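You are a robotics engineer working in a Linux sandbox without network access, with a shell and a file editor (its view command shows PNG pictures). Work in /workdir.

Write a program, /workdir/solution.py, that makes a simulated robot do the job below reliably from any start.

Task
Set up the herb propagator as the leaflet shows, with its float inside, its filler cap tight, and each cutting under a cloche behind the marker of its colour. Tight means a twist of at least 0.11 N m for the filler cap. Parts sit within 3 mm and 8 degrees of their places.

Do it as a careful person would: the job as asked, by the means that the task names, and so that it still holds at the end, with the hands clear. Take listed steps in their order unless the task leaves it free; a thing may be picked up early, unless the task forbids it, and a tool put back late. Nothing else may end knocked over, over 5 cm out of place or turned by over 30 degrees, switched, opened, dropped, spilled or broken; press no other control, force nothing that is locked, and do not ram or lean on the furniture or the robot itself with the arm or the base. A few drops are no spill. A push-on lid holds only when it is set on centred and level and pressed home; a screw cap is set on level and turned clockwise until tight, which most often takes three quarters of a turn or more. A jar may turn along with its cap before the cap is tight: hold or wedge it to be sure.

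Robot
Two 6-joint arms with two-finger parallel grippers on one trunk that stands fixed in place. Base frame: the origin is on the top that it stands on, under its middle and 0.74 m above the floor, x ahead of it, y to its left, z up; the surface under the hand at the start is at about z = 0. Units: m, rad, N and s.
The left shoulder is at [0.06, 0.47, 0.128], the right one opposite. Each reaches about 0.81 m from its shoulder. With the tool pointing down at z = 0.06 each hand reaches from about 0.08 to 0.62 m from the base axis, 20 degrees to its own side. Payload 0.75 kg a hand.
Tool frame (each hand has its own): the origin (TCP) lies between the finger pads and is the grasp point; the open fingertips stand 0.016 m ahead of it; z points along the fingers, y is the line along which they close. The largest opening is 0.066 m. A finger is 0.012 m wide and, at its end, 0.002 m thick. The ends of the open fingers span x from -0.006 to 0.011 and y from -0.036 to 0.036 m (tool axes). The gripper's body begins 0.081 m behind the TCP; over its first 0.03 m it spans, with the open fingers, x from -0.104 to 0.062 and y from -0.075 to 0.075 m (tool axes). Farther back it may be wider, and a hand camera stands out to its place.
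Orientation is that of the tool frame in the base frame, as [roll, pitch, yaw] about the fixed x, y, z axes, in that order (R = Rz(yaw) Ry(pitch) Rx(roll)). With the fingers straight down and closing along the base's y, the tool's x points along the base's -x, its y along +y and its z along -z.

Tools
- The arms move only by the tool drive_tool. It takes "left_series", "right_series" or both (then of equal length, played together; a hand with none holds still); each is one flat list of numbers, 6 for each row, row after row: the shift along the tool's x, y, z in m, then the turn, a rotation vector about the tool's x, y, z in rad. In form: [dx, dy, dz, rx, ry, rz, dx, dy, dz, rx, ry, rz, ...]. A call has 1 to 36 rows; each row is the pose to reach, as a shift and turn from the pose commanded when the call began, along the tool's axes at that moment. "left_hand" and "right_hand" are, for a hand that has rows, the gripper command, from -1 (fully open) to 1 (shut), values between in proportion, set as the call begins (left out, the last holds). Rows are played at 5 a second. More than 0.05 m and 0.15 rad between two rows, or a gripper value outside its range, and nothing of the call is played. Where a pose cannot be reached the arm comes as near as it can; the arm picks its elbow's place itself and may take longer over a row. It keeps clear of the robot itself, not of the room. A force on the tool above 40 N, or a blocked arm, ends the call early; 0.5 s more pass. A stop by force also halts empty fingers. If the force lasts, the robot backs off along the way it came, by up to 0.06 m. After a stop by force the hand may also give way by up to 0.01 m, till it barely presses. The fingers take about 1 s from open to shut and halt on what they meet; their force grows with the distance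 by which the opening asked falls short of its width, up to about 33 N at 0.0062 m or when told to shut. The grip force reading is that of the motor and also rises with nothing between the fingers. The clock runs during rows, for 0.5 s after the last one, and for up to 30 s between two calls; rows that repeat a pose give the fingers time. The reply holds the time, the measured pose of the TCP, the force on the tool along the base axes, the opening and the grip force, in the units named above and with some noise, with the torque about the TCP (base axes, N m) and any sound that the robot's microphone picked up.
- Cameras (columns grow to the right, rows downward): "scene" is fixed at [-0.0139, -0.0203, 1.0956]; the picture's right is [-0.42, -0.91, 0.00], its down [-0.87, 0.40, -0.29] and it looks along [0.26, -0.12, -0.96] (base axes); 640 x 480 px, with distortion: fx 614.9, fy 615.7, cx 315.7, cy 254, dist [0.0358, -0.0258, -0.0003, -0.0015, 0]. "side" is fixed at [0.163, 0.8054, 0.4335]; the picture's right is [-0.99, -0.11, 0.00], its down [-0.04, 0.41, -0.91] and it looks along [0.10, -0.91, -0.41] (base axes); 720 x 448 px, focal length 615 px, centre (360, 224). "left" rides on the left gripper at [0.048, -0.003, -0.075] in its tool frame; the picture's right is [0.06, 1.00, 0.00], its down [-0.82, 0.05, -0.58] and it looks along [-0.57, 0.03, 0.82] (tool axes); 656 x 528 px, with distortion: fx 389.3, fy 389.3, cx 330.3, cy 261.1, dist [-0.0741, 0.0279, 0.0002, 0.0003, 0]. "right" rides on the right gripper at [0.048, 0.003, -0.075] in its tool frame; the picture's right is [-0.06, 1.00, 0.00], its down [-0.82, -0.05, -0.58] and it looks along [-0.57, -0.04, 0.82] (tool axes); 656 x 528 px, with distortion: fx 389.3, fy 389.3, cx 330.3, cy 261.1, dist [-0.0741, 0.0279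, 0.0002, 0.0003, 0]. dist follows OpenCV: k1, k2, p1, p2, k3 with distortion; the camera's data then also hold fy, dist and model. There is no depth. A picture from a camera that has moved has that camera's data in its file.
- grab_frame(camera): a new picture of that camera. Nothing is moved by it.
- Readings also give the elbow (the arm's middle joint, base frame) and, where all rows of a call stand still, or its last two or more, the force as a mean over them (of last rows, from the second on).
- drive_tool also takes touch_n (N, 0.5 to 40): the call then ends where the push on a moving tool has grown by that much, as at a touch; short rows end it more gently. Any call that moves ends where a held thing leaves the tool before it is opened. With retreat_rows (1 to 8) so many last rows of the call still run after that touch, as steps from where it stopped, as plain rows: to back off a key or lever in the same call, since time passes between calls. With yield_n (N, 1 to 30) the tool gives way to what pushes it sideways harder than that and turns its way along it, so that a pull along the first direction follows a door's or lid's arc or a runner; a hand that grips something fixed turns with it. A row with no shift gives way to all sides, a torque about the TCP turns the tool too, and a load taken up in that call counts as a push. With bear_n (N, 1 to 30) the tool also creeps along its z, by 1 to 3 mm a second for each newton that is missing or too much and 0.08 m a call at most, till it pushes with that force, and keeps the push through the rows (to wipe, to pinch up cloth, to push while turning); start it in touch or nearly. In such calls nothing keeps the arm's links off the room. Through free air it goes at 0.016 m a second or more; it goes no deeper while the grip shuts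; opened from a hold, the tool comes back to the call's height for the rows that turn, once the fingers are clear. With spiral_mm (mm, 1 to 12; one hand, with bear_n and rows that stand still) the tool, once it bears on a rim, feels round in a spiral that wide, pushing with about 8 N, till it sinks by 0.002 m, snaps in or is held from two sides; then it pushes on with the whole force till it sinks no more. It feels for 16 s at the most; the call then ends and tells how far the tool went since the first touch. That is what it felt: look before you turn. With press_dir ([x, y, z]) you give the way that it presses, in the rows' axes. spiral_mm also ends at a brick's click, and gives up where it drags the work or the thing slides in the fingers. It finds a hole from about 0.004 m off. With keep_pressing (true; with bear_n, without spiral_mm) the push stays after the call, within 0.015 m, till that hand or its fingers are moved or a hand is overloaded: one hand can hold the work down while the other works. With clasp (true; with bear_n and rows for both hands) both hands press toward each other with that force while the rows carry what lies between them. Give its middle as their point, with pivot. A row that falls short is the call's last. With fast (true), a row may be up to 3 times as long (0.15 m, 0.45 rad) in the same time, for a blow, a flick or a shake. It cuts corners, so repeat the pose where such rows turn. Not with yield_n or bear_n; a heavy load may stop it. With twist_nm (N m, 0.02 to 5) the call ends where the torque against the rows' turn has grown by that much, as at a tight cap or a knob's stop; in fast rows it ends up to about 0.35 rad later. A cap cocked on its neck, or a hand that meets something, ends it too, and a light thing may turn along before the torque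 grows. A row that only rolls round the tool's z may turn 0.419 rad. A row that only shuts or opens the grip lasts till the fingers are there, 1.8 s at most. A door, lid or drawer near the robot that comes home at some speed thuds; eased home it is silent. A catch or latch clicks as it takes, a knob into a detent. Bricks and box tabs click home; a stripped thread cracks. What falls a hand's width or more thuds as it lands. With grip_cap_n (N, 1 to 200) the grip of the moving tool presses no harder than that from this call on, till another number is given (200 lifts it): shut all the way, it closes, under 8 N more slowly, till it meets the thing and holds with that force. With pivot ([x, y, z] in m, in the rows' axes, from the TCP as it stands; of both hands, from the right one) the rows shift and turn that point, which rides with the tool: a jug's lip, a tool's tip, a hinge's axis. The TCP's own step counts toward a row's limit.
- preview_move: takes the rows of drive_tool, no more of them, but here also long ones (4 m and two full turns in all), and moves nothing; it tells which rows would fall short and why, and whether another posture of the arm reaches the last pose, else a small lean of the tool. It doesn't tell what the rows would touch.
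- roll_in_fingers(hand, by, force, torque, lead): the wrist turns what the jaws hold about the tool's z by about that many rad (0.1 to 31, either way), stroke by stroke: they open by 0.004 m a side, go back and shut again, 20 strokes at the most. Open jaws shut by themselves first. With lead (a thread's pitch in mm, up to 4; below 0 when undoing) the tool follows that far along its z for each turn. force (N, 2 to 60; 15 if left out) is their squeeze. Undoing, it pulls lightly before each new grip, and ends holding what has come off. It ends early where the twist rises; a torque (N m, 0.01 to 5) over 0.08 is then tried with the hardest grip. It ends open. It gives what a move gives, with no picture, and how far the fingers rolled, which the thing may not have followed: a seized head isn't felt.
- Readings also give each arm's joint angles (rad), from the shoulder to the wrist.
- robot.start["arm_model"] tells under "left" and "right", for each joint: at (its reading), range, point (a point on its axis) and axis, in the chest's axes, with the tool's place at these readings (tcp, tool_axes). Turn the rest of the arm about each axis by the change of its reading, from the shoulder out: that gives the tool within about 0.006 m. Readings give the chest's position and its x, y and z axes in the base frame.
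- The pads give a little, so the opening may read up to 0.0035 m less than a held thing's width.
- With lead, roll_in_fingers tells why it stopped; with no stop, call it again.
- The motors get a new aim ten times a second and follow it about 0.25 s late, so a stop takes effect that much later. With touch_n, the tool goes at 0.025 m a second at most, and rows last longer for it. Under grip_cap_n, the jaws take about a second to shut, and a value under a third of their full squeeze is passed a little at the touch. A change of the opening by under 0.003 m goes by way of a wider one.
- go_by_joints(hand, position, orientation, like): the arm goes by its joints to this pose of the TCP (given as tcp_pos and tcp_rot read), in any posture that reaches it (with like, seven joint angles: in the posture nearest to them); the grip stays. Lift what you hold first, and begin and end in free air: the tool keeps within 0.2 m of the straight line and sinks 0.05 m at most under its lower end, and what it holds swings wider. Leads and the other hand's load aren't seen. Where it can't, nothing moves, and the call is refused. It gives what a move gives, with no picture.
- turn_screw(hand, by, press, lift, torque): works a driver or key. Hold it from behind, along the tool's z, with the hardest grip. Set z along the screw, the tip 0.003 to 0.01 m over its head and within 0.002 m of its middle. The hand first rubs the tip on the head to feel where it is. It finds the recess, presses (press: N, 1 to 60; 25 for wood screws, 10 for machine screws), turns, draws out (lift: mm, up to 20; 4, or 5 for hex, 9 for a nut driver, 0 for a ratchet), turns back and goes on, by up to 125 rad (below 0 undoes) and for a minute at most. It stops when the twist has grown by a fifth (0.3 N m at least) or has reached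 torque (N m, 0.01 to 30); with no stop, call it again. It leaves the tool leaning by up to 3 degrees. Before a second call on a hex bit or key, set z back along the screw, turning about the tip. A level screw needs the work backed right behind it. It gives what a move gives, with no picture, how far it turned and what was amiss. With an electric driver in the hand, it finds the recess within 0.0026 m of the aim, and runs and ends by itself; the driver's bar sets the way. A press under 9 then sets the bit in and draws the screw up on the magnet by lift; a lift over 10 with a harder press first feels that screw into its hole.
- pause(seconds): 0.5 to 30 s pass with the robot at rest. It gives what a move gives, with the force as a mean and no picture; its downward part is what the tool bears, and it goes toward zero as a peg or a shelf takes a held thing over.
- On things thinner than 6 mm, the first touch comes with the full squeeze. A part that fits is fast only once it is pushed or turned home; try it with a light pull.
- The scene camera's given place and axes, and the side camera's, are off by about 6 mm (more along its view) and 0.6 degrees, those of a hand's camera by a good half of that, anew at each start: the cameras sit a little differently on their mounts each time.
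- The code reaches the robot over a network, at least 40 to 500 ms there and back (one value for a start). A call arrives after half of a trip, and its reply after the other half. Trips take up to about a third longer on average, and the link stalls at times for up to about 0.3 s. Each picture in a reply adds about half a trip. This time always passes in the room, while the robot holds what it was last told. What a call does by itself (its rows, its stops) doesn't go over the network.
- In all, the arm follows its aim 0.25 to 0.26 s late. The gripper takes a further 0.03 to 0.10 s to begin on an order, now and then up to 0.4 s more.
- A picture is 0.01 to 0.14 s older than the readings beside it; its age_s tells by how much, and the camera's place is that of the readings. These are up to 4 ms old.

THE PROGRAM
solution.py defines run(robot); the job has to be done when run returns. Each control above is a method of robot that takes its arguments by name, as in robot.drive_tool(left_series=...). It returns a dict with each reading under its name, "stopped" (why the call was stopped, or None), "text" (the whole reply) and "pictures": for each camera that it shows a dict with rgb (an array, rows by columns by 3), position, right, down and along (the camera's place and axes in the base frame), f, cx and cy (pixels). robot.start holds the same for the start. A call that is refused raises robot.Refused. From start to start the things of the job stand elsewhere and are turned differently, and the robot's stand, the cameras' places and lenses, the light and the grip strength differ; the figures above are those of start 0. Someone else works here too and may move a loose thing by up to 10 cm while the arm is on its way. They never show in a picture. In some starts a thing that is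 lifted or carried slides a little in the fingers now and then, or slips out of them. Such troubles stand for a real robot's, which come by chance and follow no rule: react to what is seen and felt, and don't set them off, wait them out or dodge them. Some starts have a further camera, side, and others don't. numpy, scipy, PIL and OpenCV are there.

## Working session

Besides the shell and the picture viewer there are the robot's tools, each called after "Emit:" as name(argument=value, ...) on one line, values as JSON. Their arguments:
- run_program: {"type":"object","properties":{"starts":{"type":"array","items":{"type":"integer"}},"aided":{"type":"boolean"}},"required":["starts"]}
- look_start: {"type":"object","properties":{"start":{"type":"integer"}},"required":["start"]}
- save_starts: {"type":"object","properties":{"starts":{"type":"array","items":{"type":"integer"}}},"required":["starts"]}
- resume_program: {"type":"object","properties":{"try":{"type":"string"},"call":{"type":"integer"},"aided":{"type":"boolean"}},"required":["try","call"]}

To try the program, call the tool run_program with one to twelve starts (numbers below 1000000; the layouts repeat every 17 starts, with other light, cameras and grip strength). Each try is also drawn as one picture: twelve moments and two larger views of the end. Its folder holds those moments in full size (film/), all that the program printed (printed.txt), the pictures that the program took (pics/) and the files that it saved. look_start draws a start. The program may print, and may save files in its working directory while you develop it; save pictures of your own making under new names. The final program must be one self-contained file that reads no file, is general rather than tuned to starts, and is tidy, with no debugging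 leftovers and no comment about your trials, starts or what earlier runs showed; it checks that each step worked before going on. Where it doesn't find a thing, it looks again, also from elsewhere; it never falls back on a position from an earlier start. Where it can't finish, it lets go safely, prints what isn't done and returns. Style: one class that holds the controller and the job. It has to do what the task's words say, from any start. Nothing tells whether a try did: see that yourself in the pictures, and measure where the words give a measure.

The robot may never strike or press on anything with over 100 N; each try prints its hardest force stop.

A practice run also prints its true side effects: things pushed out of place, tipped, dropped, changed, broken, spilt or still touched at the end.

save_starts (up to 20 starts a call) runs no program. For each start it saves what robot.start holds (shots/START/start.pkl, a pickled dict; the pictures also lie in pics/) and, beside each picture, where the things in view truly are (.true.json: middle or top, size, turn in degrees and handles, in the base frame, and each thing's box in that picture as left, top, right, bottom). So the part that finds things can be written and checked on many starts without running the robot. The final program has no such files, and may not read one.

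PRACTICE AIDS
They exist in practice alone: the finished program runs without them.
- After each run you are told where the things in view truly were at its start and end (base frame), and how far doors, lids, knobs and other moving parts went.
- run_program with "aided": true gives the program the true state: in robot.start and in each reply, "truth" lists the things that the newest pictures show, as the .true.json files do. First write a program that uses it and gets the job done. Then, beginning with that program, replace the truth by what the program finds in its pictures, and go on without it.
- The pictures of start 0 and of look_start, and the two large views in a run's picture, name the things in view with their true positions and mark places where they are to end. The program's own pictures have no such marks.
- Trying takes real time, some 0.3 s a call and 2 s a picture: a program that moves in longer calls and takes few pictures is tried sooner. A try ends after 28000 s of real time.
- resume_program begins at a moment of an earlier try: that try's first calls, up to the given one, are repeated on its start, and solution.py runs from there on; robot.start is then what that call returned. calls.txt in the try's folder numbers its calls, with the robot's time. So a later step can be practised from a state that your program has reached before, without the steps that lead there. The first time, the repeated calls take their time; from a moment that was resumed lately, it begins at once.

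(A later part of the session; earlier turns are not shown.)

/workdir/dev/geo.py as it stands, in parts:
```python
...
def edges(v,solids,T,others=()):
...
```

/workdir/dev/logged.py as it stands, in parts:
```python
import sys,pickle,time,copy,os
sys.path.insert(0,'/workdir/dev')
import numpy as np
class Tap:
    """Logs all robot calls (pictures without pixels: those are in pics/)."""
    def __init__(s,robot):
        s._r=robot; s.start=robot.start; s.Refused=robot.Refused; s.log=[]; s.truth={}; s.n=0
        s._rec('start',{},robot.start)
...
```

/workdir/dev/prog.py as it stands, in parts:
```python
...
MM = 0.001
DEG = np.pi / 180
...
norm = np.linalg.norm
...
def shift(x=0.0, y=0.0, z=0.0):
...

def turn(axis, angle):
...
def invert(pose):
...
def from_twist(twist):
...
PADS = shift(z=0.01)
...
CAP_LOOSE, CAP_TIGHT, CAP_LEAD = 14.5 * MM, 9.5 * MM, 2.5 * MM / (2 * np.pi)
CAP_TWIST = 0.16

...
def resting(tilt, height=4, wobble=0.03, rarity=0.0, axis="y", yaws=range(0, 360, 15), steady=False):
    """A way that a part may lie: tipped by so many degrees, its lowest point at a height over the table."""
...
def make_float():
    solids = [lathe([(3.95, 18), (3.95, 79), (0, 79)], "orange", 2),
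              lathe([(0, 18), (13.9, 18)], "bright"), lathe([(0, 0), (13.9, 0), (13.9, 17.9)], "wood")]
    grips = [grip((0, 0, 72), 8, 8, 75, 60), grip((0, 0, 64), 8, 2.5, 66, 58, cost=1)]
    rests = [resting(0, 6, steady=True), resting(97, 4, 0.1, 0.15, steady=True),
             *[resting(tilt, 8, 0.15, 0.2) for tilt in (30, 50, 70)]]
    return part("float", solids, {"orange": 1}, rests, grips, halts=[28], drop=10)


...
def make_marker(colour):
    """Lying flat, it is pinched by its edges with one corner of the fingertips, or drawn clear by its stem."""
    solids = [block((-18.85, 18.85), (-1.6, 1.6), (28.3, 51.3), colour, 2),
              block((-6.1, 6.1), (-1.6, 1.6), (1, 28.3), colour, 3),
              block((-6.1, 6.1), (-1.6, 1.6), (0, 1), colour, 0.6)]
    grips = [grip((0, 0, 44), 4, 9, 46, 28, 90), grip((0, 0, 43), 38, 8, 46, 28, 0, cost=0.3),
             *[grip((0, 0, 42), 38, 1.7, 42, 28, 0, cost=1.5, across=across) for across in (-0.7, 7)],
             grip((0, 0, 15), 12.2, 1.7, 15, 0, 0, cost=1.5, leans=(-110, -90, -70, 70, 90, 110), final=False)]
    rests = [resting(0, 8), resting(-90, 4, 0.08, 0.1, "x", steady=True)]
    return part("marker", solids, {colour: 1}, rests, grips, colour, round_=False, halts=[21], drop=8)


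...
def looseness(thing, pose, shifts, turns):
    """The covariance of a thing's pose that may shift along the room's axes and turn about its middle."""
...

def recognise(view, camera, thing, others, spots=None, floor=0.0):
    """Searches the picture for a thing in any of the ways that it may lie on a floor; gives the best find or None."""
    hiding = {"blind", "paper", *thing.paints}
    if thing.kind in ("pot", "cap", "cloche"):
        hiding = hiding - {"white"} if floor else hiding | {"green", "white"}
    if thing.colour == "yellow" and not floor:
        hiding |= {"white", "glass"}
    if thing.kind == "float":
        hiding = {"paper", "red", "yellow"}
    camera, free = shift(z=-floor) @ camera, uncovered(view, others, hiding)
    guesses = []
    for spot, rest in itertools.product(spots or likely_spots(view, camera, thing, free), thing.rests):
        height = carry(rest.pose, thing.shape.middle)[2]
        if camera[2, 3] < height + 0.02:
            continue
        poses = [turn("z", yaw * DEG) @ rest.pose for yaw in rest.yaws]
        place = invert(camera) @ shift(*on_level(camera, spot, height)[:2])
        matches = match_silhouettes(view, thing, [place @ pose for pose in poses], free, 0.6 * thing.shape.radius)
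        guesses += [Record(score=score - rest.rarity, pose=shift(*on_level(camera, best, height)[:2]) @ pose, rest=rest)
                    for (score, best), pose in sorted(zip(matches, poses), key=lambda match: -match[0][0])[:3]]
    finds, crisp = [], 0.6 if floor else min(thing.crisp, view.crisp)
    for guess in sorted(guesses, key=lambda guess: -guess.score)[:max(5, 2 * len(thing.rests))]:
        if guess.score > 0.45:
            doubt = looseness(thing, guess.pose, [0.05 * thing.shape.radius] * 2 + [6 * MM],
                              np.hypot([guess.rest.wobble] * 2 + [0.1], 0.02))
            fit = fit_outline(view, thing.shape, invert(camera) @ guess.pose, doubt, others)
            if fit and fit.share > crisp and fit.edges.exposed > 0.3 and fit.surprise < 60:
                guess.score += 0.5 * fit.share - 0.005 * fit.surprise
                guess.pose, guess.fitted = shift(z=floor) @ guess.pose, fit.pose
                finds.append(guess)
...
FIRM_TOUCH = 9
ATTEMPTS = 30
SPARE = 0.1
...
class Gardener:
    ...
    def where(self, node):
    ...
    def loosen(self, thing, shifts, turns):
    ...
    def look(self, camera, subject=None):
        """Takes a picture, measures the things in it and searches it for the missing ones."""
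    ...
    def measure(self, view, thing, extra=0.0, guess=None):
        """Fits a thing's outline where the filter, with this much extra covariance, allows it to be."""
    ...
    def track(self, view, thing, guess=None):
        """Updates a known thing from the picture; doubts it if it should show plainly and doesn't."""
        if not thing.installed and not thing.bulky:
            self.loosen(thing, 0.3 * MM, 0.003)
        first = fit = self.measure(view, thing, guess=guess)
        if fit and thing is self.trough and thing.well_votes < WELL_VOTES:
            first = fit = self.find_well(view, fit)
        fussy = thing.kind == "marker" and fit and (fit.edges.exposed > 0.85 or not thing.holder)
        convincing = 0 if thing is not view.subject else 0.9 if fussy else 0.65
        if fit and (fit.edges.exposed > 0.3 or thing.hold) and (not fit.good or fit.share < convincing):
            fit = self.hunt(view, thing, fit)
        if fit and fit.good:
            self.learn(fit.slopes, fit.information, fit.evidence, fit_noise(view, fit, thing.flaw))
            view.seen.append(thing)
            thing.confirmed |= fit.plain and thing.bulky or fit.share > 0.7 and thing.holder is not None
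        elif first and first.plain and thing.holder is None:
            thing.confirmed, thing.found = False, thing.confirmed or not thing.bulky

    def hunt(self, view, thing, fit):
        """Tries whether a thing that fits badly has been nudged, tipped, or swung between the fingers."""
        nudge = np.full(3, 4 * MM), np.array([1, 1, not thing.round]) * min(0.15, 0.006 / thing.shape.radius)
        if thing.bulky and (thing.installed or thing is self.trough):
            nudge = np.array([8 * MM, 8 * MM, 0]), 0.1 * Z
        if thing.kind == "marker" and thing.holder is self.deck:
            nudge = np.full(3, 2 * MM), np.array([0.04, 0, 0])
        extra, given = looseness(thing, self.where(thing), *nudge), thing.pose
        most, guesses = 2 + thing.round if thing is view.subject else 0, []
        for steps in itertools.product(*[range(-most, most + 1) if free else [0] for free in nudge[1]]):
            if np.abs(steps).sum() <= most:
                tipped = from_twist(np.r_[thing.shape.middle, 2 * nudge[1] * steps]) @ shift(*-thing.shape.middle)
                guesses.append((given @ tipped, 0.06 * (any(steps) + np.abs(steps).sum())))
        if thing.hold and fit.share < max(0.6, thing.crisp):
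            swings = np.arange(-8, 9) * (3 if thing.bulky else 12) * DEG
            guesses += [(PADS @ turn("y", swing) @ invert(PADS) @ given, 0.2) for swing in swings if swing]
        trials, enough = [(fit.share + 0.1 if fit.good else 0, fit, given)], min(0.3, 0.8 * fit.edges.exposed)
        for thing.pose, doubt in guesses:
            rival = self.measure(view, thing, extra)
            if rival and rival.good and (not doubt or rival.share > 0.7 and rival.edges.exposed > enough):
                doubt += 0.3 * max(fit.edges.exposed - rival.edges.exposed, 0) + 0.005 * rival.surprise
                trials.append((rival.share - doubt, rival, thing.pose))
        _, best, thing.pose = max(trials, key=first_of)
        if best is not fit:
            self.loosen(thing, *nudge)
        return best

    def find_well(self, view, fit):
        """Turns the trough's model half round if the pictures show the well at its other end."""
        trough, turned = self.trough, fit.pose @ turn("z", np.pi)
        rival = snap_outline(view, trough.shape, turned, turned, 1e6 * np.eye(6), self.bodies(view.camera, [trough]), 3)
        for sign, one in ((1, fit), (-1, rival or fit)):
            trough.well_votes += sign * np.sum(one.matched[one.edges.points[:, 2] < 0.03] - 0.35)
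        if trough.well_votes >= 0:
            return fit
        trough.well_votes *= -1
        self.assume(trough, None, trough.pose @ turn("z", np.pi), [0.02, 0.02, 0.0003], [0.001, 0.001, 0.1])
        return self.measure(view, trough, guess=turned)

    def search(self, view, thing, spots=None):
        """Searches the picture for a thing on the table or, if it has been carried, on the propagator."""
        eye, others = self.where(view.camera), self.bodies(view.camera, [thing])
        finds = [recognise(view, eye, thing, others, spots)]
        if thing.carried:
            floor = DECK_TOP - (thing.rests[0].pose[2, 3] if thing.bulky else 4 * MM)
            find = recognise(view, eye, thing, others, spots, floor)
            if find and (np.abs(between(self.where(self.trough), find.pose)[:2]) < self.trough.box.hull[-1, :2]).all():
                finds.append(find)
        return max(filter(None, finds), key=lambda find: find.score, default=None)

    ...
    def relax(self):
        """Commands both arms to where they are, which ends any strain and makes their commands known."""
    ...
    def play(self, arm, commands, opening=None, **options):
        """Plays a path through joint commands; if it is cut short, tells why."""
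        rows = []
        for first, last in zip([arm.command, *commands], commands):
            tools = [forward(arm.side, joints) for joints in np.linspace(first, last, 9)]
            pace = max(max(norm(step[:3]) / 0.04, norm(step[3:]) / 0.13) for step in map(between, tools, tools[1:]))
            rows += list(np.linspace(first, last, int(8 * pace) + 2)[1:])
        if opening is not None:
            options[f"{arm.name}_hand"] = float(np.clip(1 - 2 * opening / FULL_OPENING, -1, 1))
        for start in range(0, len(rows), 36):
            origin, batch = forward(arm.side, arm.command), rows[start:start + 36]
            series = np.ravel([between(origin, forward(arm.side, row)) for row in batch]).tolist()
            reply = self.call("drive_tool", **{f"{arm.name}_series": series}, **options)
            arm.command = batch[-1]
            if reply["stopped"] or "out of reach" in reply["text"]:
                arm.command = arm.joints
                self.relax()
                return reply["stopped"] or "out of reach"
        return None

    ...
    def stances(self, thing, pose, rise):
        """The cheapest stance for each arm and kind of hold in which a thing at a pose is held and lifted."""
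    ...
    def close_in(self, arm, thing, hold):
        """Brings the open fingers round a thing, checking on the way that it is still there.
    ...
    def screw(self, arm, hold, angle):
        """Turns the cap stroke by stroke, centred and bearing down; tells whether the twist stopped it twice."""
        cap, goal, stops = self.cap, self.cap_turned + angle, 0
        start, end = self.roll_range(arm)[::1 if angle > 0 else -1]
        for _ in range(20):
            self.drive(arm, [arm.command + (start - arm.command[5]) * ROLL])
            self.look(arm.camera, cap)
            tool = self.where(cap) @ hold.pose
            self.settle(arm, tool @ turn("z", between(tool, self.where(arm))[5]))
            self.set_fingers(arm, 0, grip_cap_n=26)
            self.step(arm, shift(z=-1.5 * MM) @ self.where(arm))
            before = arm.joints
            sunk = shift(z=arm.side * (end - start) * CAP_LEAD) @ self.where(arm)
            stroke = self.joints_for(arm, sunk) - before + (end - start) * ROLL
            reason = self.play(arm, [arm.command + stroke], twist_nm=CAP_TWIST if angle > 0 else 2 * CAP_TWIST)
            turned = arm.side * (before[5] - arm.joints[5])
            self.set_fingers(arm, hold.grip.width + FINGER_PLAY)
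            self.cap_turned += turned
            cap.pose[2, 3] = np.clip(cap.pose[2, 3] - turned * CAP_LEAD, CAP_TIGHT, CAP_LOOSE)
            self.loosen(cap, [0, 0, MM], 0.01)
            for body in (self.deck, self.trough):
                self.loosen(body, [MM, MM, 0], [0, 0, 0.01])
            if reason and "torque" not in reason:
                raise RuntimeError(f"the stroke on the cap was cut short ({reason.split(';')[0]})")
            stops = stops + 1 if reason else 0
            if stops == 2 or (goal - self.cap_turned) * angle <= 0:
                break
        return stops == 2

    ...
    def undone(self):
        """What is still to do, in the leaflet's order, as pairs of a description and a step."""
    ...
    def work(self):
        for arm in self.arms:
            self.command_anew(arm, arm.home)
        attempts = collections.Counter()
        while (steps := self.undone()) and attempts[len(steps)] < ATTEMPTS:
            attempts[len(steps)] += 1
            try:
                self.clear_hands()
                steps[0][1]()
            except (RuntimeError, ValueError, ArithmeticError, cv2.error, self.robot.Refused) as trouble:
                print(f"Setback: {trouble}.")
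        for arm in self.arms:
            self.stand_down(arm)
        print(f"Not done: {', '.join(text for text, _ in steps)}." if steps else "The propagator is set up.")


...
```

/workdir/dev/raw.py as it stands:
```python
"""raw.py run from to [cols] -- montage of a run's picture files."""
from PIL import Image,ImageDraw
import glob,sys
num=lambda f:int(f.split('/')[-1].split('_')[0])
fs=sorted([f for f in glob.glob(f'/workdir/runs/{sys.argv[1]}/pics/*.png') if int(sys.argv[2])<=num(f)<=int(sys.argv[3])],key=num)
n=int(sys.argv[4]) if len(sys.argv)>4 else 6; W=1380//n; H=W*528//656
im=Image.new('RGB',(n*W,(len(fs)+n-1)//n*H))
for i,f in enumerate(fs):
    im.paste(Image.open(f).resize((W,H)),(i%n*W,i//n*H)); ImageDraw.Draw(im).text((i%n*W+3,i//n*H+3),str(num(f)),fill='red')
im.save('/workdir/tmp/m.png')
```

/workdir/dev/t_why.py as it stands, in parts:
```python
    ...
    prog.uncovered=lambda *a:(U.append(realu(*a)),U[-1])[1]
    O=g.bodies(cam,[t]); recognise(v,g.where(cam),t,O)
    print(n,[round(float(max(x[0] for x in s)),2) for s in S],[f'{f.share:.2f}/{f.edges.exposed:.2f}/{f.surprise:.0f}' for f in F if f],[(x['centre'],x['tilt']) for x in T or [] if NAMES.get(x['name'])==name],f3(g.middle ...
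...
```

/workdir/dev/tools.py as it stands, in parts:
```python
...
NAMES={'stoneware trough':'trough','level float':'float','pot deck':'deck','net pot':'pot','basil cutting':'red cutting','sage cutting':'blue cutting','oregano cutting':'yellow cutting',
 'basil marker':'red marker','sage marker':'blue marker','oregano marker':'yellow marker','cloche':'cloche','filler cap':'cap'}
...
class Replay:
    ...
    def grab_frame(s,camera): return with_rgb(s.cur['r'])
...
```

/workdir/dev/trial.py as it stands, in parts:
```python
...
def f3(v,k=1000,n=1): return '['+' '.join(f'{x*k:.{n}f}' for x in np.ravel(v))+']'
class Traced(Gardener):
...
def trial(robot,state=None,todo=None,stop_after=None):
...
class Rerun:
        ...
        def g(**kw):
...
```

View /workdir/tmp/m.png

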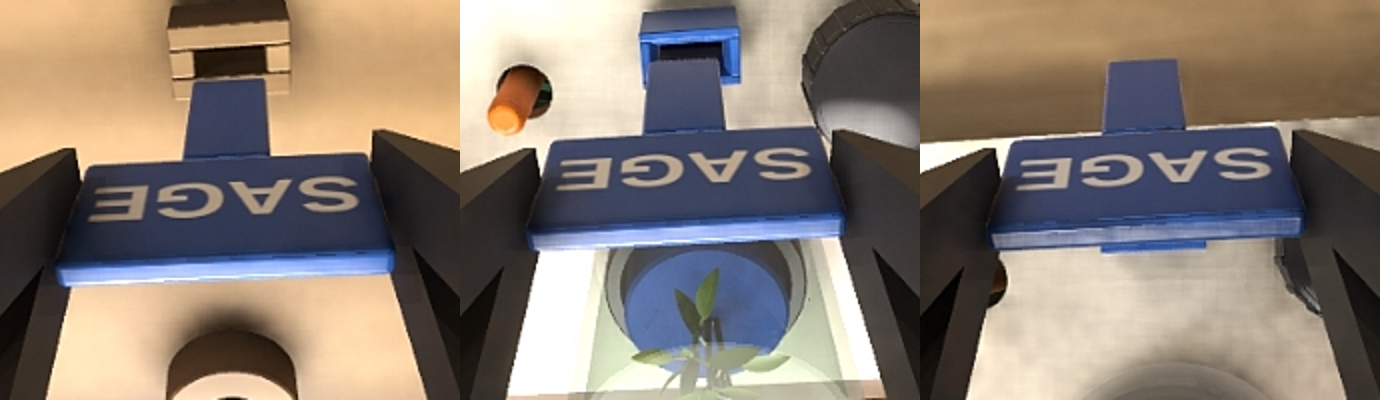

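```bash
cd /workdir/dev && grep -n "class Replay" -A16 *.py | head -30; cd ../runs; python3 - <<'EOF'
import glob,re,collections
import numpy as np
D=collections.defaultdict(list); S=[]
for f in sorted(glob.glob('02[5-9]_*/trace.txt')+glob.glob('033_*/trace.txt')):
    L=open(f).read().split('\n'); name=None; held=False
    for i,l in enumerate(L):
        m=re.search(r' PLAN (.*?) (left|right)',l)
        if m: name=m.group(1)
        if ' fingers ' in l and '->' in l: held=' fingers 0.0' in l
        if 'TROUBLE' in l and ('left the tool' in l or 'slipped' in l): held=False
        if held and 'look#' in l and name:
            m=re.search(name+r':(\S+?)/s\d+/e(\d\.\d+)',l); c=re.search(r'chg\[(.*?)\] tilt(\S+) ERR\[(.*?)\](\S+)',l)
            if m: D[name].append(float(m.group(1)))
            if c and np.linalg.norm([float(x) for x in c.group(1).split()])>2.2: S.append(f[:12]+' '+l.split()[0]+' '+name+' '+(m.group(1) if m else '')+' '+c.group(0))
for k,v in sorted(D.items()): print(k,len(v),np.percentile(v,[1,3,10,25,50]).round(2))
print('\n'.join(S))
EOF
```

```text
tools.py:60:class Replay:
tools.py-61-    def __init__(s,run): s.L=load_log(run); s.start=with_rgb(load_log(origin(run))[0]['r'])
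tools.py-62-    def grab_frame(s,camera): return with_rgb(s.cur['r'])
tools.py-63-    def frames(s,g):
tools.py-64-        for e in s.L[1:]:
tools.py-65-            if e['name']=='grab_frame':
tools.py-66-                s.cur=e; c=e['kw']['camera']
tools.py-67-                yield g.scene if c=='scene' else g.arms[c=='right'].camera
tools.py-68-            elif 'left_tcp_pos' in e['r']:
tools.py-69-                for a in g.arms: g.read_arm(a,e['r'])
tools.py-70-SURVEYS=['009_start0']+[f'010_start{n}' for n in (1,2,3,5,7,8,10,11,12,13,15,16)]
tools.py-71-def fit_picture(view,fit,size=500,pad=15):
tools.py-72-    seen=carry(fit.pose,fit.edges.points); P=pixels(view,spots_of(seen))
tools.py-73-    lo=np.maximum(P.min(0)-pad,0).astype(int); hi=np.minimum(P.max(0)+pad,view.size).astype(int); k=size/(hi-lo).max()
tools.py-74-    im=cv2.resize(np.ascontiguousarray(view.rgb[lo[1]:hi[1],lo[0]:hi[0],::-1]).astype(np.uint8),None,fx=k,fy=k,interpolation=cv2.INTER_CUBIC)
tools.py-75-    for p,m in zip(P,fit.matched): cv2.circle(im,tuple(int(round(v)) for v in (p-lo+.5)*k-.5),1,(255,255,0) if m else (255,0,255),-1)
tools.py-76-    cv2.putText(im,f'{fit.share:.2f} s{fit.surprise:.0f} e{fit.edges.exposed:.2f}',(3,14),0,0.5,(0,0,255),1)
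blue cutting 161 [0.76 0.78 0.82 0.86 0.89]
blue marker 141 [0.42 0.62 0.8  0.89 0.94]
cap 150 [0.48 0.8  0.88 0.92 0.97]
cloche 732 [0.44 0.49 0.59 0.66 0.72]
deck 147 [0.64 0.81 0.85 0.88 0.91]
float 166 [0.39 0.49 0.75 0.84 0.88]
pot 530 [0.2  0.24 0.62 0.84 0.96]
red cutting 164 [0.63 0.68 0.74 0.79 0.84]
red marker 195 [0.53 0.71 0.78 0.85 0.91]
yellow cutting 186 [0.54 0.61 0.72 0.78 0.85]
yellow marker 164 [0.4  0.55 0.73 0.83 0.89]
025_start32/ 429 pot 0.30 chg[0.9 0.3 -6.4] tilt1.6 ERR[2.5 0.4 -0.8]-1
025_start32/ 750 blue marker 0.68 chg[-1.0 -0.6 -2.7] tilt0.5 ERR[1.8 1.1 0.8]-1
025_start56/ 174 cap 1.00 chg[2.1 1.0 -0.1] tilt0.6 ERR[-0.2 -4.5 -0.6]1
025_start56/ 666 pot 0.25 chg[-0.4 -0.8 -6.0] tilt1.3 ERR[-2.2 -1.0 1.7]-1
025_start56/ 689 pot 0.69 chg[-1.5 0.7 -4.9] tilt1.8 ERR[-1.2 -0.8 2.5]-0
025_start56/ 703 pot 0.37 chg[1.5 -1.4 0.9] tilt3.7 ERR[-2.7 0.3 0.8]-5
025_start65/ 309 pot 0.65 chg[1.1 0.4 -2.7] tilt0.6 ERR[-0.9 -2.1 -1.2]1
025_start67/ 86 float 0.45 chg[-0.4 2.0 -0.9] tilt2.6 ERR[-5.8 0.5 -1.6]-0
025_start67/ 96 float 0.50 chg[-0.5 1.4 -3.8] tilt1.8 ERR[-5.7 -0.0 -1.5]-0
025_start80/ 726 blue marker 0.42 chg[1.5 0.2 -3.1] tilt4.4 ERR[1.6 0.5 -1.9]4
026_start103 90 deck 0.23 chg[0.7 -0.1 -5.0] tilt0.9 ERR[-5.5 -0.4 -0.3]-0
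026_start103 270 pot 0.23 chg[-1.0 -0.8 -3.5] tilt2.8 ERR[-5.3 0.0 -1.5]1
026_start104 255 pot 0.32 chg[-0.6 -0.9 -2.7] tilt1.4 ERR[1.6 0.6 1.1]0
026_start104 719 yellow marker 0.34 chg[-0.1 -1.9 -2.5] tilt0.7 ERR[2.1 0.9 -0.3]-0
026_start108 371 pot 0.62 chg[1.6 0.3 -4.5] tilt0.8 ERR[2.9 3.0 -2.7]1
026_start108 374 pot 0.62 chg[-1.0 0.3 -2.4] tilt0.7 ERR[-0.4 2.4 -3.2]-1
026_start108 977 cloche 0.65 chg[-12.9 1.2 -10.0] tilt0.2 ERR[-0.4 1.7 1.8]0
026_start108 1039 cloche 0.47 chg[-1.5 -0.9 1.8] tilt1.1 ERR[-0.9 3.0 -3.1]0
026_start108 1059 cloche 0.45 chg[-13.8 0.2 -5.9] tilt0.2 ERR[1.8 1.4 3.5]0
026_start111 355 pot 0.57 chg[2.0 0.1 -3.9] tilt1.3 ERR[3.4 5.7 -3.6]1
026_start111 358 pot 0.49 chg[-0.1 -0.4 3.3] tilt1.7 ERR[0.7 3.9 -0.6]1
026_start113 156 float 0.20 chg[2.5 -2.3 -1.6] tilt6.4 ERR[-2.0 0.2 -0.0]-1
027_start108 883 blue marker 0.43 chg[0.3 -0.1 -5.3] tilt0.4 ERR[-0.0 2.8 0.7]-1
027_start120 112 deck 0.56 chg[-0.2 -0.1 -2.7] tilt0.6 ERR[-5.3 0.7 0.4]-0
027_start121 666 red marker 0.51 chg[-0.2 -0.3 -2.8] tilt0.5 ERR[2.8 -0.2 -0.3]-1
027_start122 298 pot 0.29 chg[0.5 -1.5 -4.5] tilt3.9 ERR[0.1 2.4 0.8]1
027_start122 734 yellow marker 0.43 chg[-0.2 -0.3 -2.6] tilt1.2 ERR[0.6 2.3 -0.0]0
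027_start122 736 yellow marker 0.81 chg[1.6 0.0 -1.7] tilt5.1 ERR[2.7 1.9 -2.0]4
027_start124 1400 yellow marker 0.48 chg[-0.4 0.7 -2.3] tilt1.3 ERR[-5.0 -2.8 0.5]0
028_start108 828 red marker 0.51 chg[-0.1 0.2 -2.9] tilt1.0 ERR[0.3 3.4 0.6]0
028_start108 830 red marker 0.77 chg[1.4 0.7 -1.9] tilt4.2 ERR[1.4 4.2 -1.1]4
028_start110 540 red cutting 0.59 chg[-2.0 -2.9 -1.6] tilt13.6 ERR[-8.2 -5.9 23.1]-153
028_start114 668 blue marker 0.31 chg[-0.0 -0.7 -3.4] tilt2.1 ERR[2.3 -0.1 0.6]1
028_start114 671 blue marker 0.78 chg[1.4 -0.1 -1.7] tilt4.6 ERR[4.1 -0.0 -1.3]4
028_start115 721 yellow marker 0.34 chg[-0.3 -2.4 -1.1] tilt4.4 ERR[3.0 -0.4 -1.4]-1
033_start128 375 pot 0.55 chg[2.4 0.1 -4.0] tilt0.6 ERR[2.6 7.2 -2.3]1
033_start128 378 pot 0.49 chg[0.4 -1.0 3.4] tilt0.3 ERR[0.2 5.3 0.2]0
033_start129 350 pot 0.64 chg[1.6 -0.8 -1.5] tilt3.7 ERR[2.3 -0.3 -2.0]4
033_start135 406 pot 0.22 chg[-0.1 -0.2 -6.3] tilt1.1 ERR[-5.4 -1.1 -0.9]1
033_start135 449 yellow cutting 0.51 chg[-0.1 -1.0 -3.8] tilt0.2 ERR[-5.4 -1.2 -1.5]0
033_start139 717 cloche 0.46 chg[1.0 0.5 1.9] tilt3.8 ERR[-0.4 1.9 -0.2]3
033_start147 58 float 0.33 chg[1.9 -1.1 0.4] tilt2.5 ERR[-1.5 2.5 22.5]1
033_start147 81 float 0.42 chg[1.9 -1.1 -0.3] tilt1.0 ERR[-0.9 -0.0 8.9]-3
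033_start147 523 float 0.46 chg[1.5 0.7 -6.1] tilt81.4 ERR[0.7 -0.6 0.1]1
```

```bash
cd /workdir/dev && python raw.py 043_start156 108 262 8
```

```text
(no output)
```

View /workdir/tmp/m.png

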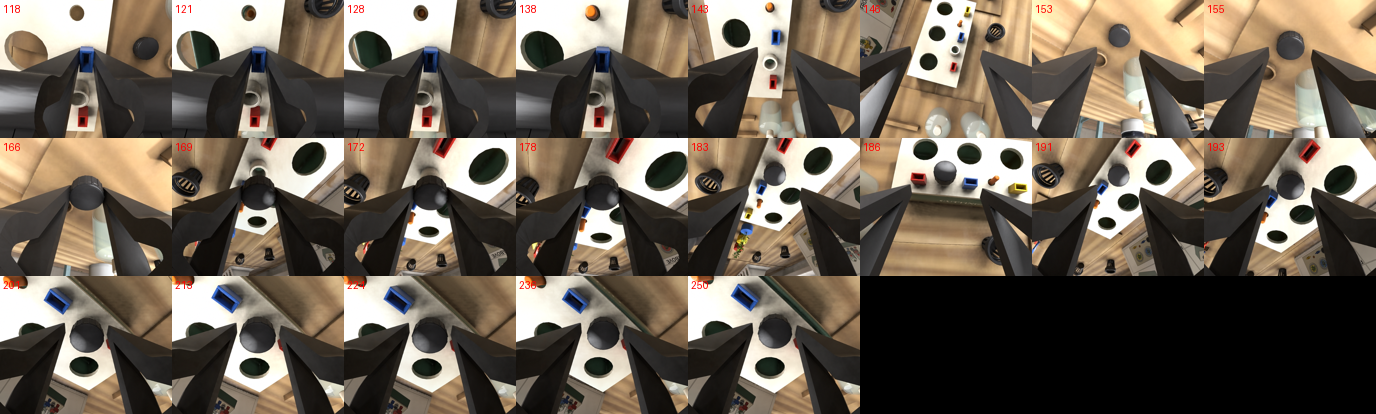

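```bash
cd /workdir && cat > solution.py <<'EOF'
import sys; sys.path.insert(0,"/workdir/dev")
from trial import *
def todo(g):
    g.relax(); out=open('exp.txt','w'); cap=g.cap; P=dict(rows=36)
    st=min([s for s in g.stances(cap,g.where(cap),0).values() if s.hold.key[1]==0],key=lambda s:s.cost-.5*s.arm.gauged); arm=st.arm
    realplay=g.play; realcall=g.call
    def play(a,commands,opening=None,**o):
        if 'twist_nm' in o and P['rows']: commands=list(np.linspace(a.command,commands[0],P['rows']+1)[1:])
        return realplay(a,commands,opening,**o)
    def call(c,**k):
        r=realcall(c,**k)
        if 'twist_nm' in k and r['stopped']:
            T=g.robot.grab_frame(camera=arm.name)['truth']; T=T['things'] if isinstance(T,dict) else T
            print(P['rows'],k['twist_nm'],r['stopped'][11:17],'F',f3(r[arm.name+'_force'],1),'T',f3(r[arm.name+'_ft_torque'],1,2),[(f3(x['centre'],1000,0),x['tilt'],x['yaw']) for x in T if NAMES.get(x['name']) in ('deck','trough')],[x['yaw'] for x in T if NAMES.get(x['name'])=='cap'],file=out,flush=True)
        return r
    g.play,g.call=play,call
    g.close_in(arm,cap,st.hold); prog.CAP_TWIST=.13
    g.screw(arm,st.hold,20)
    for rows,tw in ((36,.13),(36,.13),(0,.13),(36,.16),(0,.16)):
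        prog.CAP_TWIST=.3; g.screw(arm,st.hold,-1); P['rows']=rows; prog.CAP_TWIST=tw; print(file=out)
        g.screw(arm,st.hold,20)
def run(robot):
    trial(robot,state="/workdir/runs/033_start139/state/143.pkl",todo=todo)
EOF
```

```text
(no output)
```

Emit:
resume_program(try="033_start139", call=143, aided=true)

```text
start 139: the program ran to its end; ended at 681 s after 255 calls; force stops 0; side effects: none; picture: runs/044_start139/film.png
truly, at the start (base frame, m): stoneware trough middle [0.332, -0.051, 0.031], turned -93.0 degrees; level float middle [0.222, 0.317, 0.048], turned -90.0 degrees; pot deck middle [0.4, 0.353, 0.027], turned -77.0 degrees; net pot middle [0.529, -0.396, 0.024], turned -123.0 degrees; basil cutting middle [0.308, -0.415, 0.047], turned -90.0 degrees; basil marker middle [0.218, -0.335, 0.034], turned -90.0 degrees; cloche middle [0.252, 0.245, 0.051], turned -90.0 degrees; net pot middle [0.192, -0.112, 0.024], turned 124.0 degrees; sage cutting middle [0.308, -0.255, 0.047], turned -90.0 degrees; sage marker middle [0.218, -0.41, 0.034], turned -90.0 degrees; cloche middle [0.212, 0.152, 0.051], turned -90.0 degrees; net pot middle [0.427, -0.527, 0.021], turned -5.0 degrees; oregano cutting middle [0.308, -0.335, 0.047], turned -90.0 degrees; oregano marker middle [0.218, -0.26, 0.034], turned -90.0 degrees; cloche middle [0.3, 0.158, 0.051], turned -90.0 degrees; filler cap middle [0.282, 0.318, 0.016], turned -90.0 degrees
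truly, at the end (base frame, m): stoneware trough middle [0.332, -0.053, 0.031], turned -92.0 degrees; level float middle [0.301, -0.089, 0.046], turned -108.0 degrees; pot deck middle [0.332, -0.053, 0.072], turned -92.0 degrees; net pot middle [0.529, -0.396, 0.024], turned -123.0 degrees; basil cutting middle [0.308, -0.415, 0.047], turned -90.0 degrees; basil marker middle [0.218, -0.335, 0.034], turned -90.0 degrees; cloche middle [0.252, 0.244, 0.051], turned -90.0 degrees; net pot middle [0.192, -0.112, 0.024], turned 124.0 degrees; sage cutting middle [0.308, -0.255, 0.047], turned -90.0 degrees; sage marker middle [0.218, -0.41, 0.034], turned -90.0 degrees; cloche middle [0.212, 0.152, 0.051], turned -90.0 degrees; net pot middle [0.427, -0.527, 0.021], turned -5.0 degrees; oregano cutting middle [0.308, -0.335, 0.047], turned -90.0 degrees; oregano marker middle [0.218, -0.26, 0.034], turned -90.0 degrees; cloche middle [0.3, 0.158, 0.051], turned -90.0 degrees; filler cap middle [0.3, -0.014, 0.085], turned -10.0 degrees
GRADE pot 211.9/0, red cutting 440.9/0, cloche 158.6/0, red marker 371.3/0, pot 172.3/0, blue cutting 210.5/0, cloche 225.8/0, blue marker 370.8/0, pot 160.5/0, yellow cutting 214.8/0, cloche 296.8/0, yellow marker 162.8/0
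time 680 calls 255 cpu 11
```

```bash
cd /workdir && cat runs/044*/exp.txt
```

```text
36 0.13 row 33 F [1.1 -2.8 3.8] T [0.09 0.06 -0.17] [('[332 -52 31]', 0, -92.0), ('[333 -53 72]', 0, -92.0)] [-1.0]
36 0.13 row 3  F [1.0 -2.2 3.4] T [0.19 0.01 -0.18] [('[332 -52 31]', 0, -92.0), ('[333 -53 72]', 0, -92.0)] [-8.0]

36 0.13 row 32 F [1.5 -3.9 4.6] T [0.30 0.09 -0.15] [('[332 -52 31]', 0, -92.0), ('[332 -53 72]', 0, -92.0)] [-2.0]
36 0.13 row 3  F [1.7 -2.2 4.2] T [0.10 0.01 -0.15] [('[332 -52 31]', 0, -92.0), ('[332 -53 72]', 0, -92.0)] [-4.0]

36 0.13 row 35 F [1.7 -2.4 4.5] T [0.18 0.02 -0.10] [('[332 -52 31]', 0, -92.0), ('[333 -53 72]', 0, -92.0)] [1.0]
36 0.13 row 3  F [1.5 -2.7 4.6] T [0.15 0.14 -0.17] [('[332 -52 31]', 0, -92.0), ('[333 -53 72]', 0, -92.0)] [-3.0]

0 0.13 row 13 F [0.9 -2.3 4.7] T [0.01 -0.01 0.03] [('[332 -53 31]', 0, -92.0), ('[333 -53 72]', 0, -92.0)] [0.0]
0 0.13 row 3  F [1.2 -2.1 6.5] T [0.11 0.02 -0.24] [('[332 -53 31]', 0, -92.0), ('[333 -53 72]', 0, -92.0)] [-7.0]

36 0.16 row 7  F [1.6 -2.3 3.3] T [0.10 0.18 -0.10] [('[332 -53 31]', 0, -92.0), ('[333 -53 72]', 0, -92.0)] [-7.0]
36 0.16 row 3  F [0.8 -1.0 2.8] T [0.03 -0.02 -0.21] [('[332 -53 31]', 0, -92.0), ('[333 -53 72]', 0, -92.0)] [-8.0]

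0 0.16 row 13 F [-0.5 1.8 0.6] T [0.02 -0.02 -0.09] [('[332 -53 31]', 0, -92.0), ('[333 -54 72]', 0, -92.0)] [-6.0]
0 0.16 row 3  F [1.1 -1.9 3.0] T [0.06 -0.04 -0.20] [('[332 -53 31]', 0, -92.0), ('[333 -53 72]', 0, -92.0)] [-10.0]
```

```bash
cd /workdir/dev; cp sol_trial.py ../solution.py; cp prog.py ../tmp/prog_043.py; python - <<'EOF'
from ed import sub
import re
sub('b_models.py','CAP_TWIST = 0.16','CAP_TWIST = 0.14',
'''    rests = [resting(0, 8), resting(-90, 4, 0.08, 0.1, "x", steady=True)]
''','''    rests = [resting(0, 8), resting(-90, 4, 0.08, 0.1, "x", steady=True), resting(72, 4, 0.15, RARE),
             *[resting(tilt, 4, 0.25, RARE, "x") for tilt in (-50, -130)]]
''','resting(tilt, 8, 0.15, 0.2) for','resting(tilt, 8, 0.15, RARE) for',
'CAP_TWIST = 0.14\n','CAP_TWIST = 0.14\nRARE = 0.2\n')
sub('c_vision.py','def recognise(view, camera, thing, others, spots=None, floor=0.0):','def recognise(view, camera, thing, rests, others, spots=None, floor=0.0):',
'in any of the ways that it may lie on a floor; gives','in any of some ways to lie on a floor; gives',
'free), thing.rests):','free), rests):','2 * len(thing.rests))','2 * len(rests))')
sub('h_job.py',
'''            reason = self.play(arm, [arm.command + stroke], twist_nm=CAP_TWIST if angle > 0 else 2 * CAP_TWIST)
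''','''            slowly = list(np.linspace(arm.command, arm.command + stroke, ROWS + 1)[1:])
            reason = self.play(arm, slowly, twist_nm=CAP_TWIST if angle > 0 else 3 * CAP_TWIST)
''',
'''        attempts = collections.Counter()
        while (steps := self.undone()) and attempts[len(steps)] < ATTEMPTS:
            attempts[len(steps)] += 1
''','''        effort = collections.Counter()
        while (steps := self.undone()) and effort[len(steps)] < PATIENCE:
            looks = len(self.vantages)
''',
'''                print(f"Setback: {trouble}.")
''','''                print(f"Setback: {trouble}.")
            effort[len(steps)] += 1 + (len(self.vantages) - looks) / 3
''')
sub('d_reach.py','ATTEMPTS = 30','PATIENCE = 32\nROWS = 36')
sub('f_motion.py','range(0, len(rows), 36)','range(0, len(rows), ROWS)','start + 36]','start + ROWS]')
s=open('../src/e_filter.py').read()
a=s.index('        fussy = thing.kind == "marker"'); b=s.index('        if fit and fit.good:\n            self.learn')
s=s[:a]+'''        if fit and (fit.edges.exposed > 0.3 or thing.hold):
            fit = self.hunt(view, thing, fit)
'''+s[b:]
a=s.index('    def hunt('); b=s.index('    def find_well')
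s=s[:a]+'''    def mishaps(self, thing, fit, closely):
        """What could explain a poor fit: the thing has slid or swung in the fingers, or been nudged or tipped.

        Gives poses, each with the shifts and turns by which it may be off and with how unlikely it is.
        """
        if thing.hold and fit.share < 0.85:
            for drop in np.array([1.5, 4, 6.5]) * MM:
                yield thing.pose @ shift(*-drop * self.where(thing)[2, :3]), ([0.5 * MM, 0.5 * MM, 1.5 * MM], 0.01), 0
        if thing.hold and fit.share < max(0.6, thing.crisp):
            for swing in np.r_[-8:0, 1:9] * (3 if thing.bulky else 12) * DEG:
                yield PADS @ turn("y", swing) @ invert(PADS) @ thing.pose, (4 * MM, 0.1), 0.2
        fussy = thing.kind == "marker" and (fit.edges.exposed > 0.85 or not thing.holder)
        if fit.good and fit.share >= closely * (0.9 if fussy else 0.65):
            return
        nudge = 4 * MM, np.array([1, 1, not thing.round]) * min(0.15, 0.006 / thing.shape.radius)
        if thing.bulky and (thing.installed or thing is self.trough):
            nudge = [8 * MM, 8 * MM, 0], 0.1 * Z
        if thing.kind == "marker" and thing.holder is self.deck:
            nudge = 2 * MM, np.array([0.04, 0, 0])
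        most = closely * (2 + thing.round)
        for steps in itertools.product(*[range(-most, most + 1) if free else [0] for free in nudge[1]]):
            if np.abs(steps).sum() <= most:
                tipped = from_twist(np.r_[thing.shape.middle, 2 * nudge[1] * steps]) @ shift(*-thing.shape.middle)
                yield thing.pose @ tipped, nudge, 0.06 * (bool(thing.hold) + any(steps) + np.abs(steps).sum())

    def hunt(self, view, thing, fit):
        """Takes on a mishap if the thing fits the picture clearly better that way; gives the best fit."""
        given, enough = thing.pose, min(0.3, 0.8 * fit.edges.exposed)
        trials = [(fit.share + 0.1 if fit.good else 0, fit, given, (0, 0))]
        for thing.pose, nudge, doubt in list(self.mishaps(thing, fit, thing is view.subject)):
            rival = self.measure(view, thing, looseness(thing, self.where(thing), *nudge))
            if rival and rival.good and (doubt < 0.1 or rival.share > 0.7 and rival.edges.exposed > enough):
                doubt += 0.3 * max(fit.edges.exposed - rival.edges.exposed, 0) + 0.005 * rival.surprise
                trials.append((rival.share - doubt, rival, thing.pose, nudge))
        _, best, thing.pose, nudge = max(trials, key=first_of)
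        self.loosen(thing, *nudge)
        return best

'''+s[b:]
open('../src/e_filter.py','w').write(s)
sub('e_filter.py','''        finds = [recognise(view, eye, thing, others, spots)]''','''        rests = [rest for rest in thing.rests if self.prepared or rest.rarity < RARE]
        finds = [recognise(view, eye, thing, rests, others, spots)]''','recognise(view, eye, thing, others, spots, floor)','recognise(view, eye, thing, rests, others, spots, floor)')
EOF
sed -i 's/recognise(v,g.where(cam),t,O)/recognise(v,g.where(cam),t,t.rests,O)/' t_why.py; ../build.sh; python lint.py
cat > t_held.py <<'EOF'
"""t_held.py every -- in-hand looks with the present code against the recorded result."""
from trial import *
import glob,re,multiprocessing as mp,io
every=int(sys.argv[1])
def one(f):
    run=f.split('/')[-2]; L=open(f).read().split('\n'); name=None; held=False; old={}; k=0
    if os.path.exists(f.replace('trace.txt','resumed')): return []
    for l in L:
        m=re.search(r' PLAN (.*?) (left|right)',l)
        if m: name=m.group(1)
        if ' fingers ' in l and '->' in l: held=' fingers 0.0' in l
        if 'TROUBLE' in l and ('left the tool' in l or 'slipped' in l): held=False
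        c=re.search(r'chg\[(.*?)\] tilt(\S+) ERR\[(.*?)\](\S+)',l)
        if c and held and name:
            m=re.search(name+r':(\S+?)/s\d+/e(\d\.\d+)',l); big=norm([float(x) for x in c.group(1).split()])>2.2
            if m and float(m.group(1))<.85:
                k+=1
                if big or k%every==0: old[int(l.split()[0])]=(big,c,prev,m.group(1))
        if c: prev=c.group(3)
    out=[]
    for n,g,cam,sub,T in looks(run,lambda n,_:n in old):
        Traced.out=io.StringIO(); g.things_all=g.things
        for t in g.things: t.confirmed=t.confirmed or t is not sub; t.found=True
        g.look(cam,sub); c=re.search(r'chg\[(.*?)\] tilt(\S+) ERR\[(.*?)\](\S+)',Traced.out.getvalue()); big,o,prev,sh=old[n]
        d=norm(np.array(c.group(1).split(),float)-np.array(o.group(1).split(),float))
        out.append((big,d,f'{run[:3]}_{run[9:]} {n} {sub.name} {sh} {"BIG" if big else ""} prev[{prev}] old[{o.group(3)}]{o.group(4)} new[{c.group(3)}]{c.group(4)} chg[{c.group(1)}]'))
    return out
with mp.Pool(2) as p: R=sum(p.map(one,sorted(glob.glob('/workdir/runs/02[6-8]_*/trace.txt')+glob.glob('/workdir/runs/033_*/trace.txt')),1),[])
print(len(R),sum(r[0] for r in R))
for big,d,t in R:
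    if d>.8: print(t)
EOF
time python t_held.py 4
```

```text
unused function run
unused function __init__
262 34
026_103 270 pot 0.23 BIG prev[-6.2 -0.4 -0.4] old[-5.3 0.0 -1.5]1 new[-4.6 0.6 -2.2]-2 chg[-0.3 -0.1 -4.2]
026_104 255 pot 0.32 BIG prev[1.8 0.9 -0.6] old[1.6 0.6 1.1]0 new[2.0 1.2 0.6]-1 chg[-0.2 -0.2 -3.2]
026_104 383 yellow cutting 0.73  prev[1.5 -0.4 -0.2] old[2.4 0.0 -0.1]-2 new[2.5 0.0 -1.5]-2 chg[0.2 -0.3 -1.4]
026_104 719 yellow marker 0.34 BIG prev[4.2 0.6 -1.0] old[2.1 0.9 -0.3]-0 new[2.2 1.9 -1.0]-1 chg[-0.1 -0.9 -3.2]
026_104 731 yellow marker 0.69  prev[2.2 0.4 0.2] old[2.0 0.3 -0.2]5 new[2.1 1.3 -0.4]1 chg[0.1 0.2 -0.2]
026_108 374 pot 0.62 BIG prev[2.9 3.0 -2.7] old[-0.4 2.4 -3.2]-1 new[0.4 2.1 -0.6]-2 chg[-0.2 0.0 0.3]
026_108 499 blue cutting 0.82  prev[0.7 2.5 0.4] old[-0.7 1.5 -0.1]0 new[-0.6 1.5 -3.7]1 chg[0.2 -0.3 -3.5]
026_108 574 yellow cutting 0.78  prev[1.5 2.4 0.6] old[-1.5 1.6 -0.3]-0 new[-1.6 1.9 -4.2]-0 chg[-0.1 0.2 -4.0]
026_108 1039 cloche 0.47 BIG prev[-0.2 2.2 -1.0] old[-0.9 3.0 -3.1]0 new[0.7 4.0 -4.9]-1 chg[0.1 0.1 -0.0]
026_108 1059 cloche 0.45 BIG prev[-1.3 1.9 -2.5] old[1.8 1.4 3.5]0 new[1.5 1.4 1.0]2 chg[-11.5 0.4 -5.7]
026_108 1087 cloche 0.54  prev[1.1 1.9 -0.3] old[0.6 2.2 -2.1]0 new[0.4 2.6 -0.8]-1 chg[-0.1 0.6 0.2]
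026_111 355 pot 0.57 BIG prev[2.4 4.9 0.7] old[3.4 5.7 -3.6]1 new[1.9 5.7 0.6]0 chg[0.4 -0.0 0.2]
026_113 156 float 0.20 BIG prev[-2.1 -0.1 -0.5] old[-2.0 0.2 -0.0]-1 new[-2.8 0.9 -2.5]0 chg[1.9 -1.9 -4.2]
027_122 734 yellow marker 0.43 BIG prev[1.8 2.3 -0.8] old[0.6 2.3 -0.0]0 new[1.0 2.3 -0.9]-0 chg[0.3 -0.2 -3.5]
027_122 736 yellow marker 0.81 BIG prev[0.6 2.3 -0.0] old[2.7 1.9 -2.0]4 new[1.3 1.9 -0.4]-1 chg[0.1 -0.0 -0.3]
027_122 758 yellow marker 0.76  prev[2.5 2.4 -2.1] old[2.7 1.9 -2.2]-4 new[3.5 1.9 -2.5]-7 chg[-0.1 -0.0 -0.1]
028_108 350 pot 0.58  prev[3.1 4.2 1.0] old[3.3 4.7 0.6]1 new[4.4 5.0 -4.2]0 chg[1.2 0.4 -4.8]
028_108 828 red marker 0.51 BIG prev[2.7 2.5 0.5] old[0.3 3.4 0.6]0 new[0.9 3.8 -1.2]-0 chg[0.5 0.6 -4.7]
028_108 830 red marker 0.77 BIG prev[0.3 3.4 0.6] old[1.4 4.2 -1.1]4 new[0.2 3.6 0.7]0 chg[0.1 -0.0 -0.2]
028_110 540 red cutting 0.59 BIG prev[-5.1 0.2 24.2] old[-8.2 -5.9 23.1]-153 new[-6.2 -2.7 24.1]-166 chg[-0.2 0.0 0.3]
028_114 671 blue marker 0.78 BIG prev[2.3 -0.1 0.6] old[4.1 -0.0 -1.3]4 new[2.8 0.0 0.3]-1 chg[0.0 -0.0 -0.2]
028_114 718 yellow marker 0.77  prev[3.6 0.4 -0.5] old[4.3 -0.6 -1.4]4 new[3.6 -0.6 -1.0]-1 chg[0.0 -0.0 0.0]
028_124 548 yellow cutting 0.80  prev[-7.3 -4.2 1.1] old[-4.5 -3.5 0.4]-1 new[-4.4 -3.6 -3.1]-0 chg[0.2 -0.1 -3.7]
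033_128 375 pot 0.55 BIG prev[1.4 6.0 1.9] old[2.6 7.2 -2.3]1 new[0.7 7.1 1.9]1 chg[0.5 -0.0 0.2]
real	3m32.164s
user	6m48.493s
sys	0m4.925s
```

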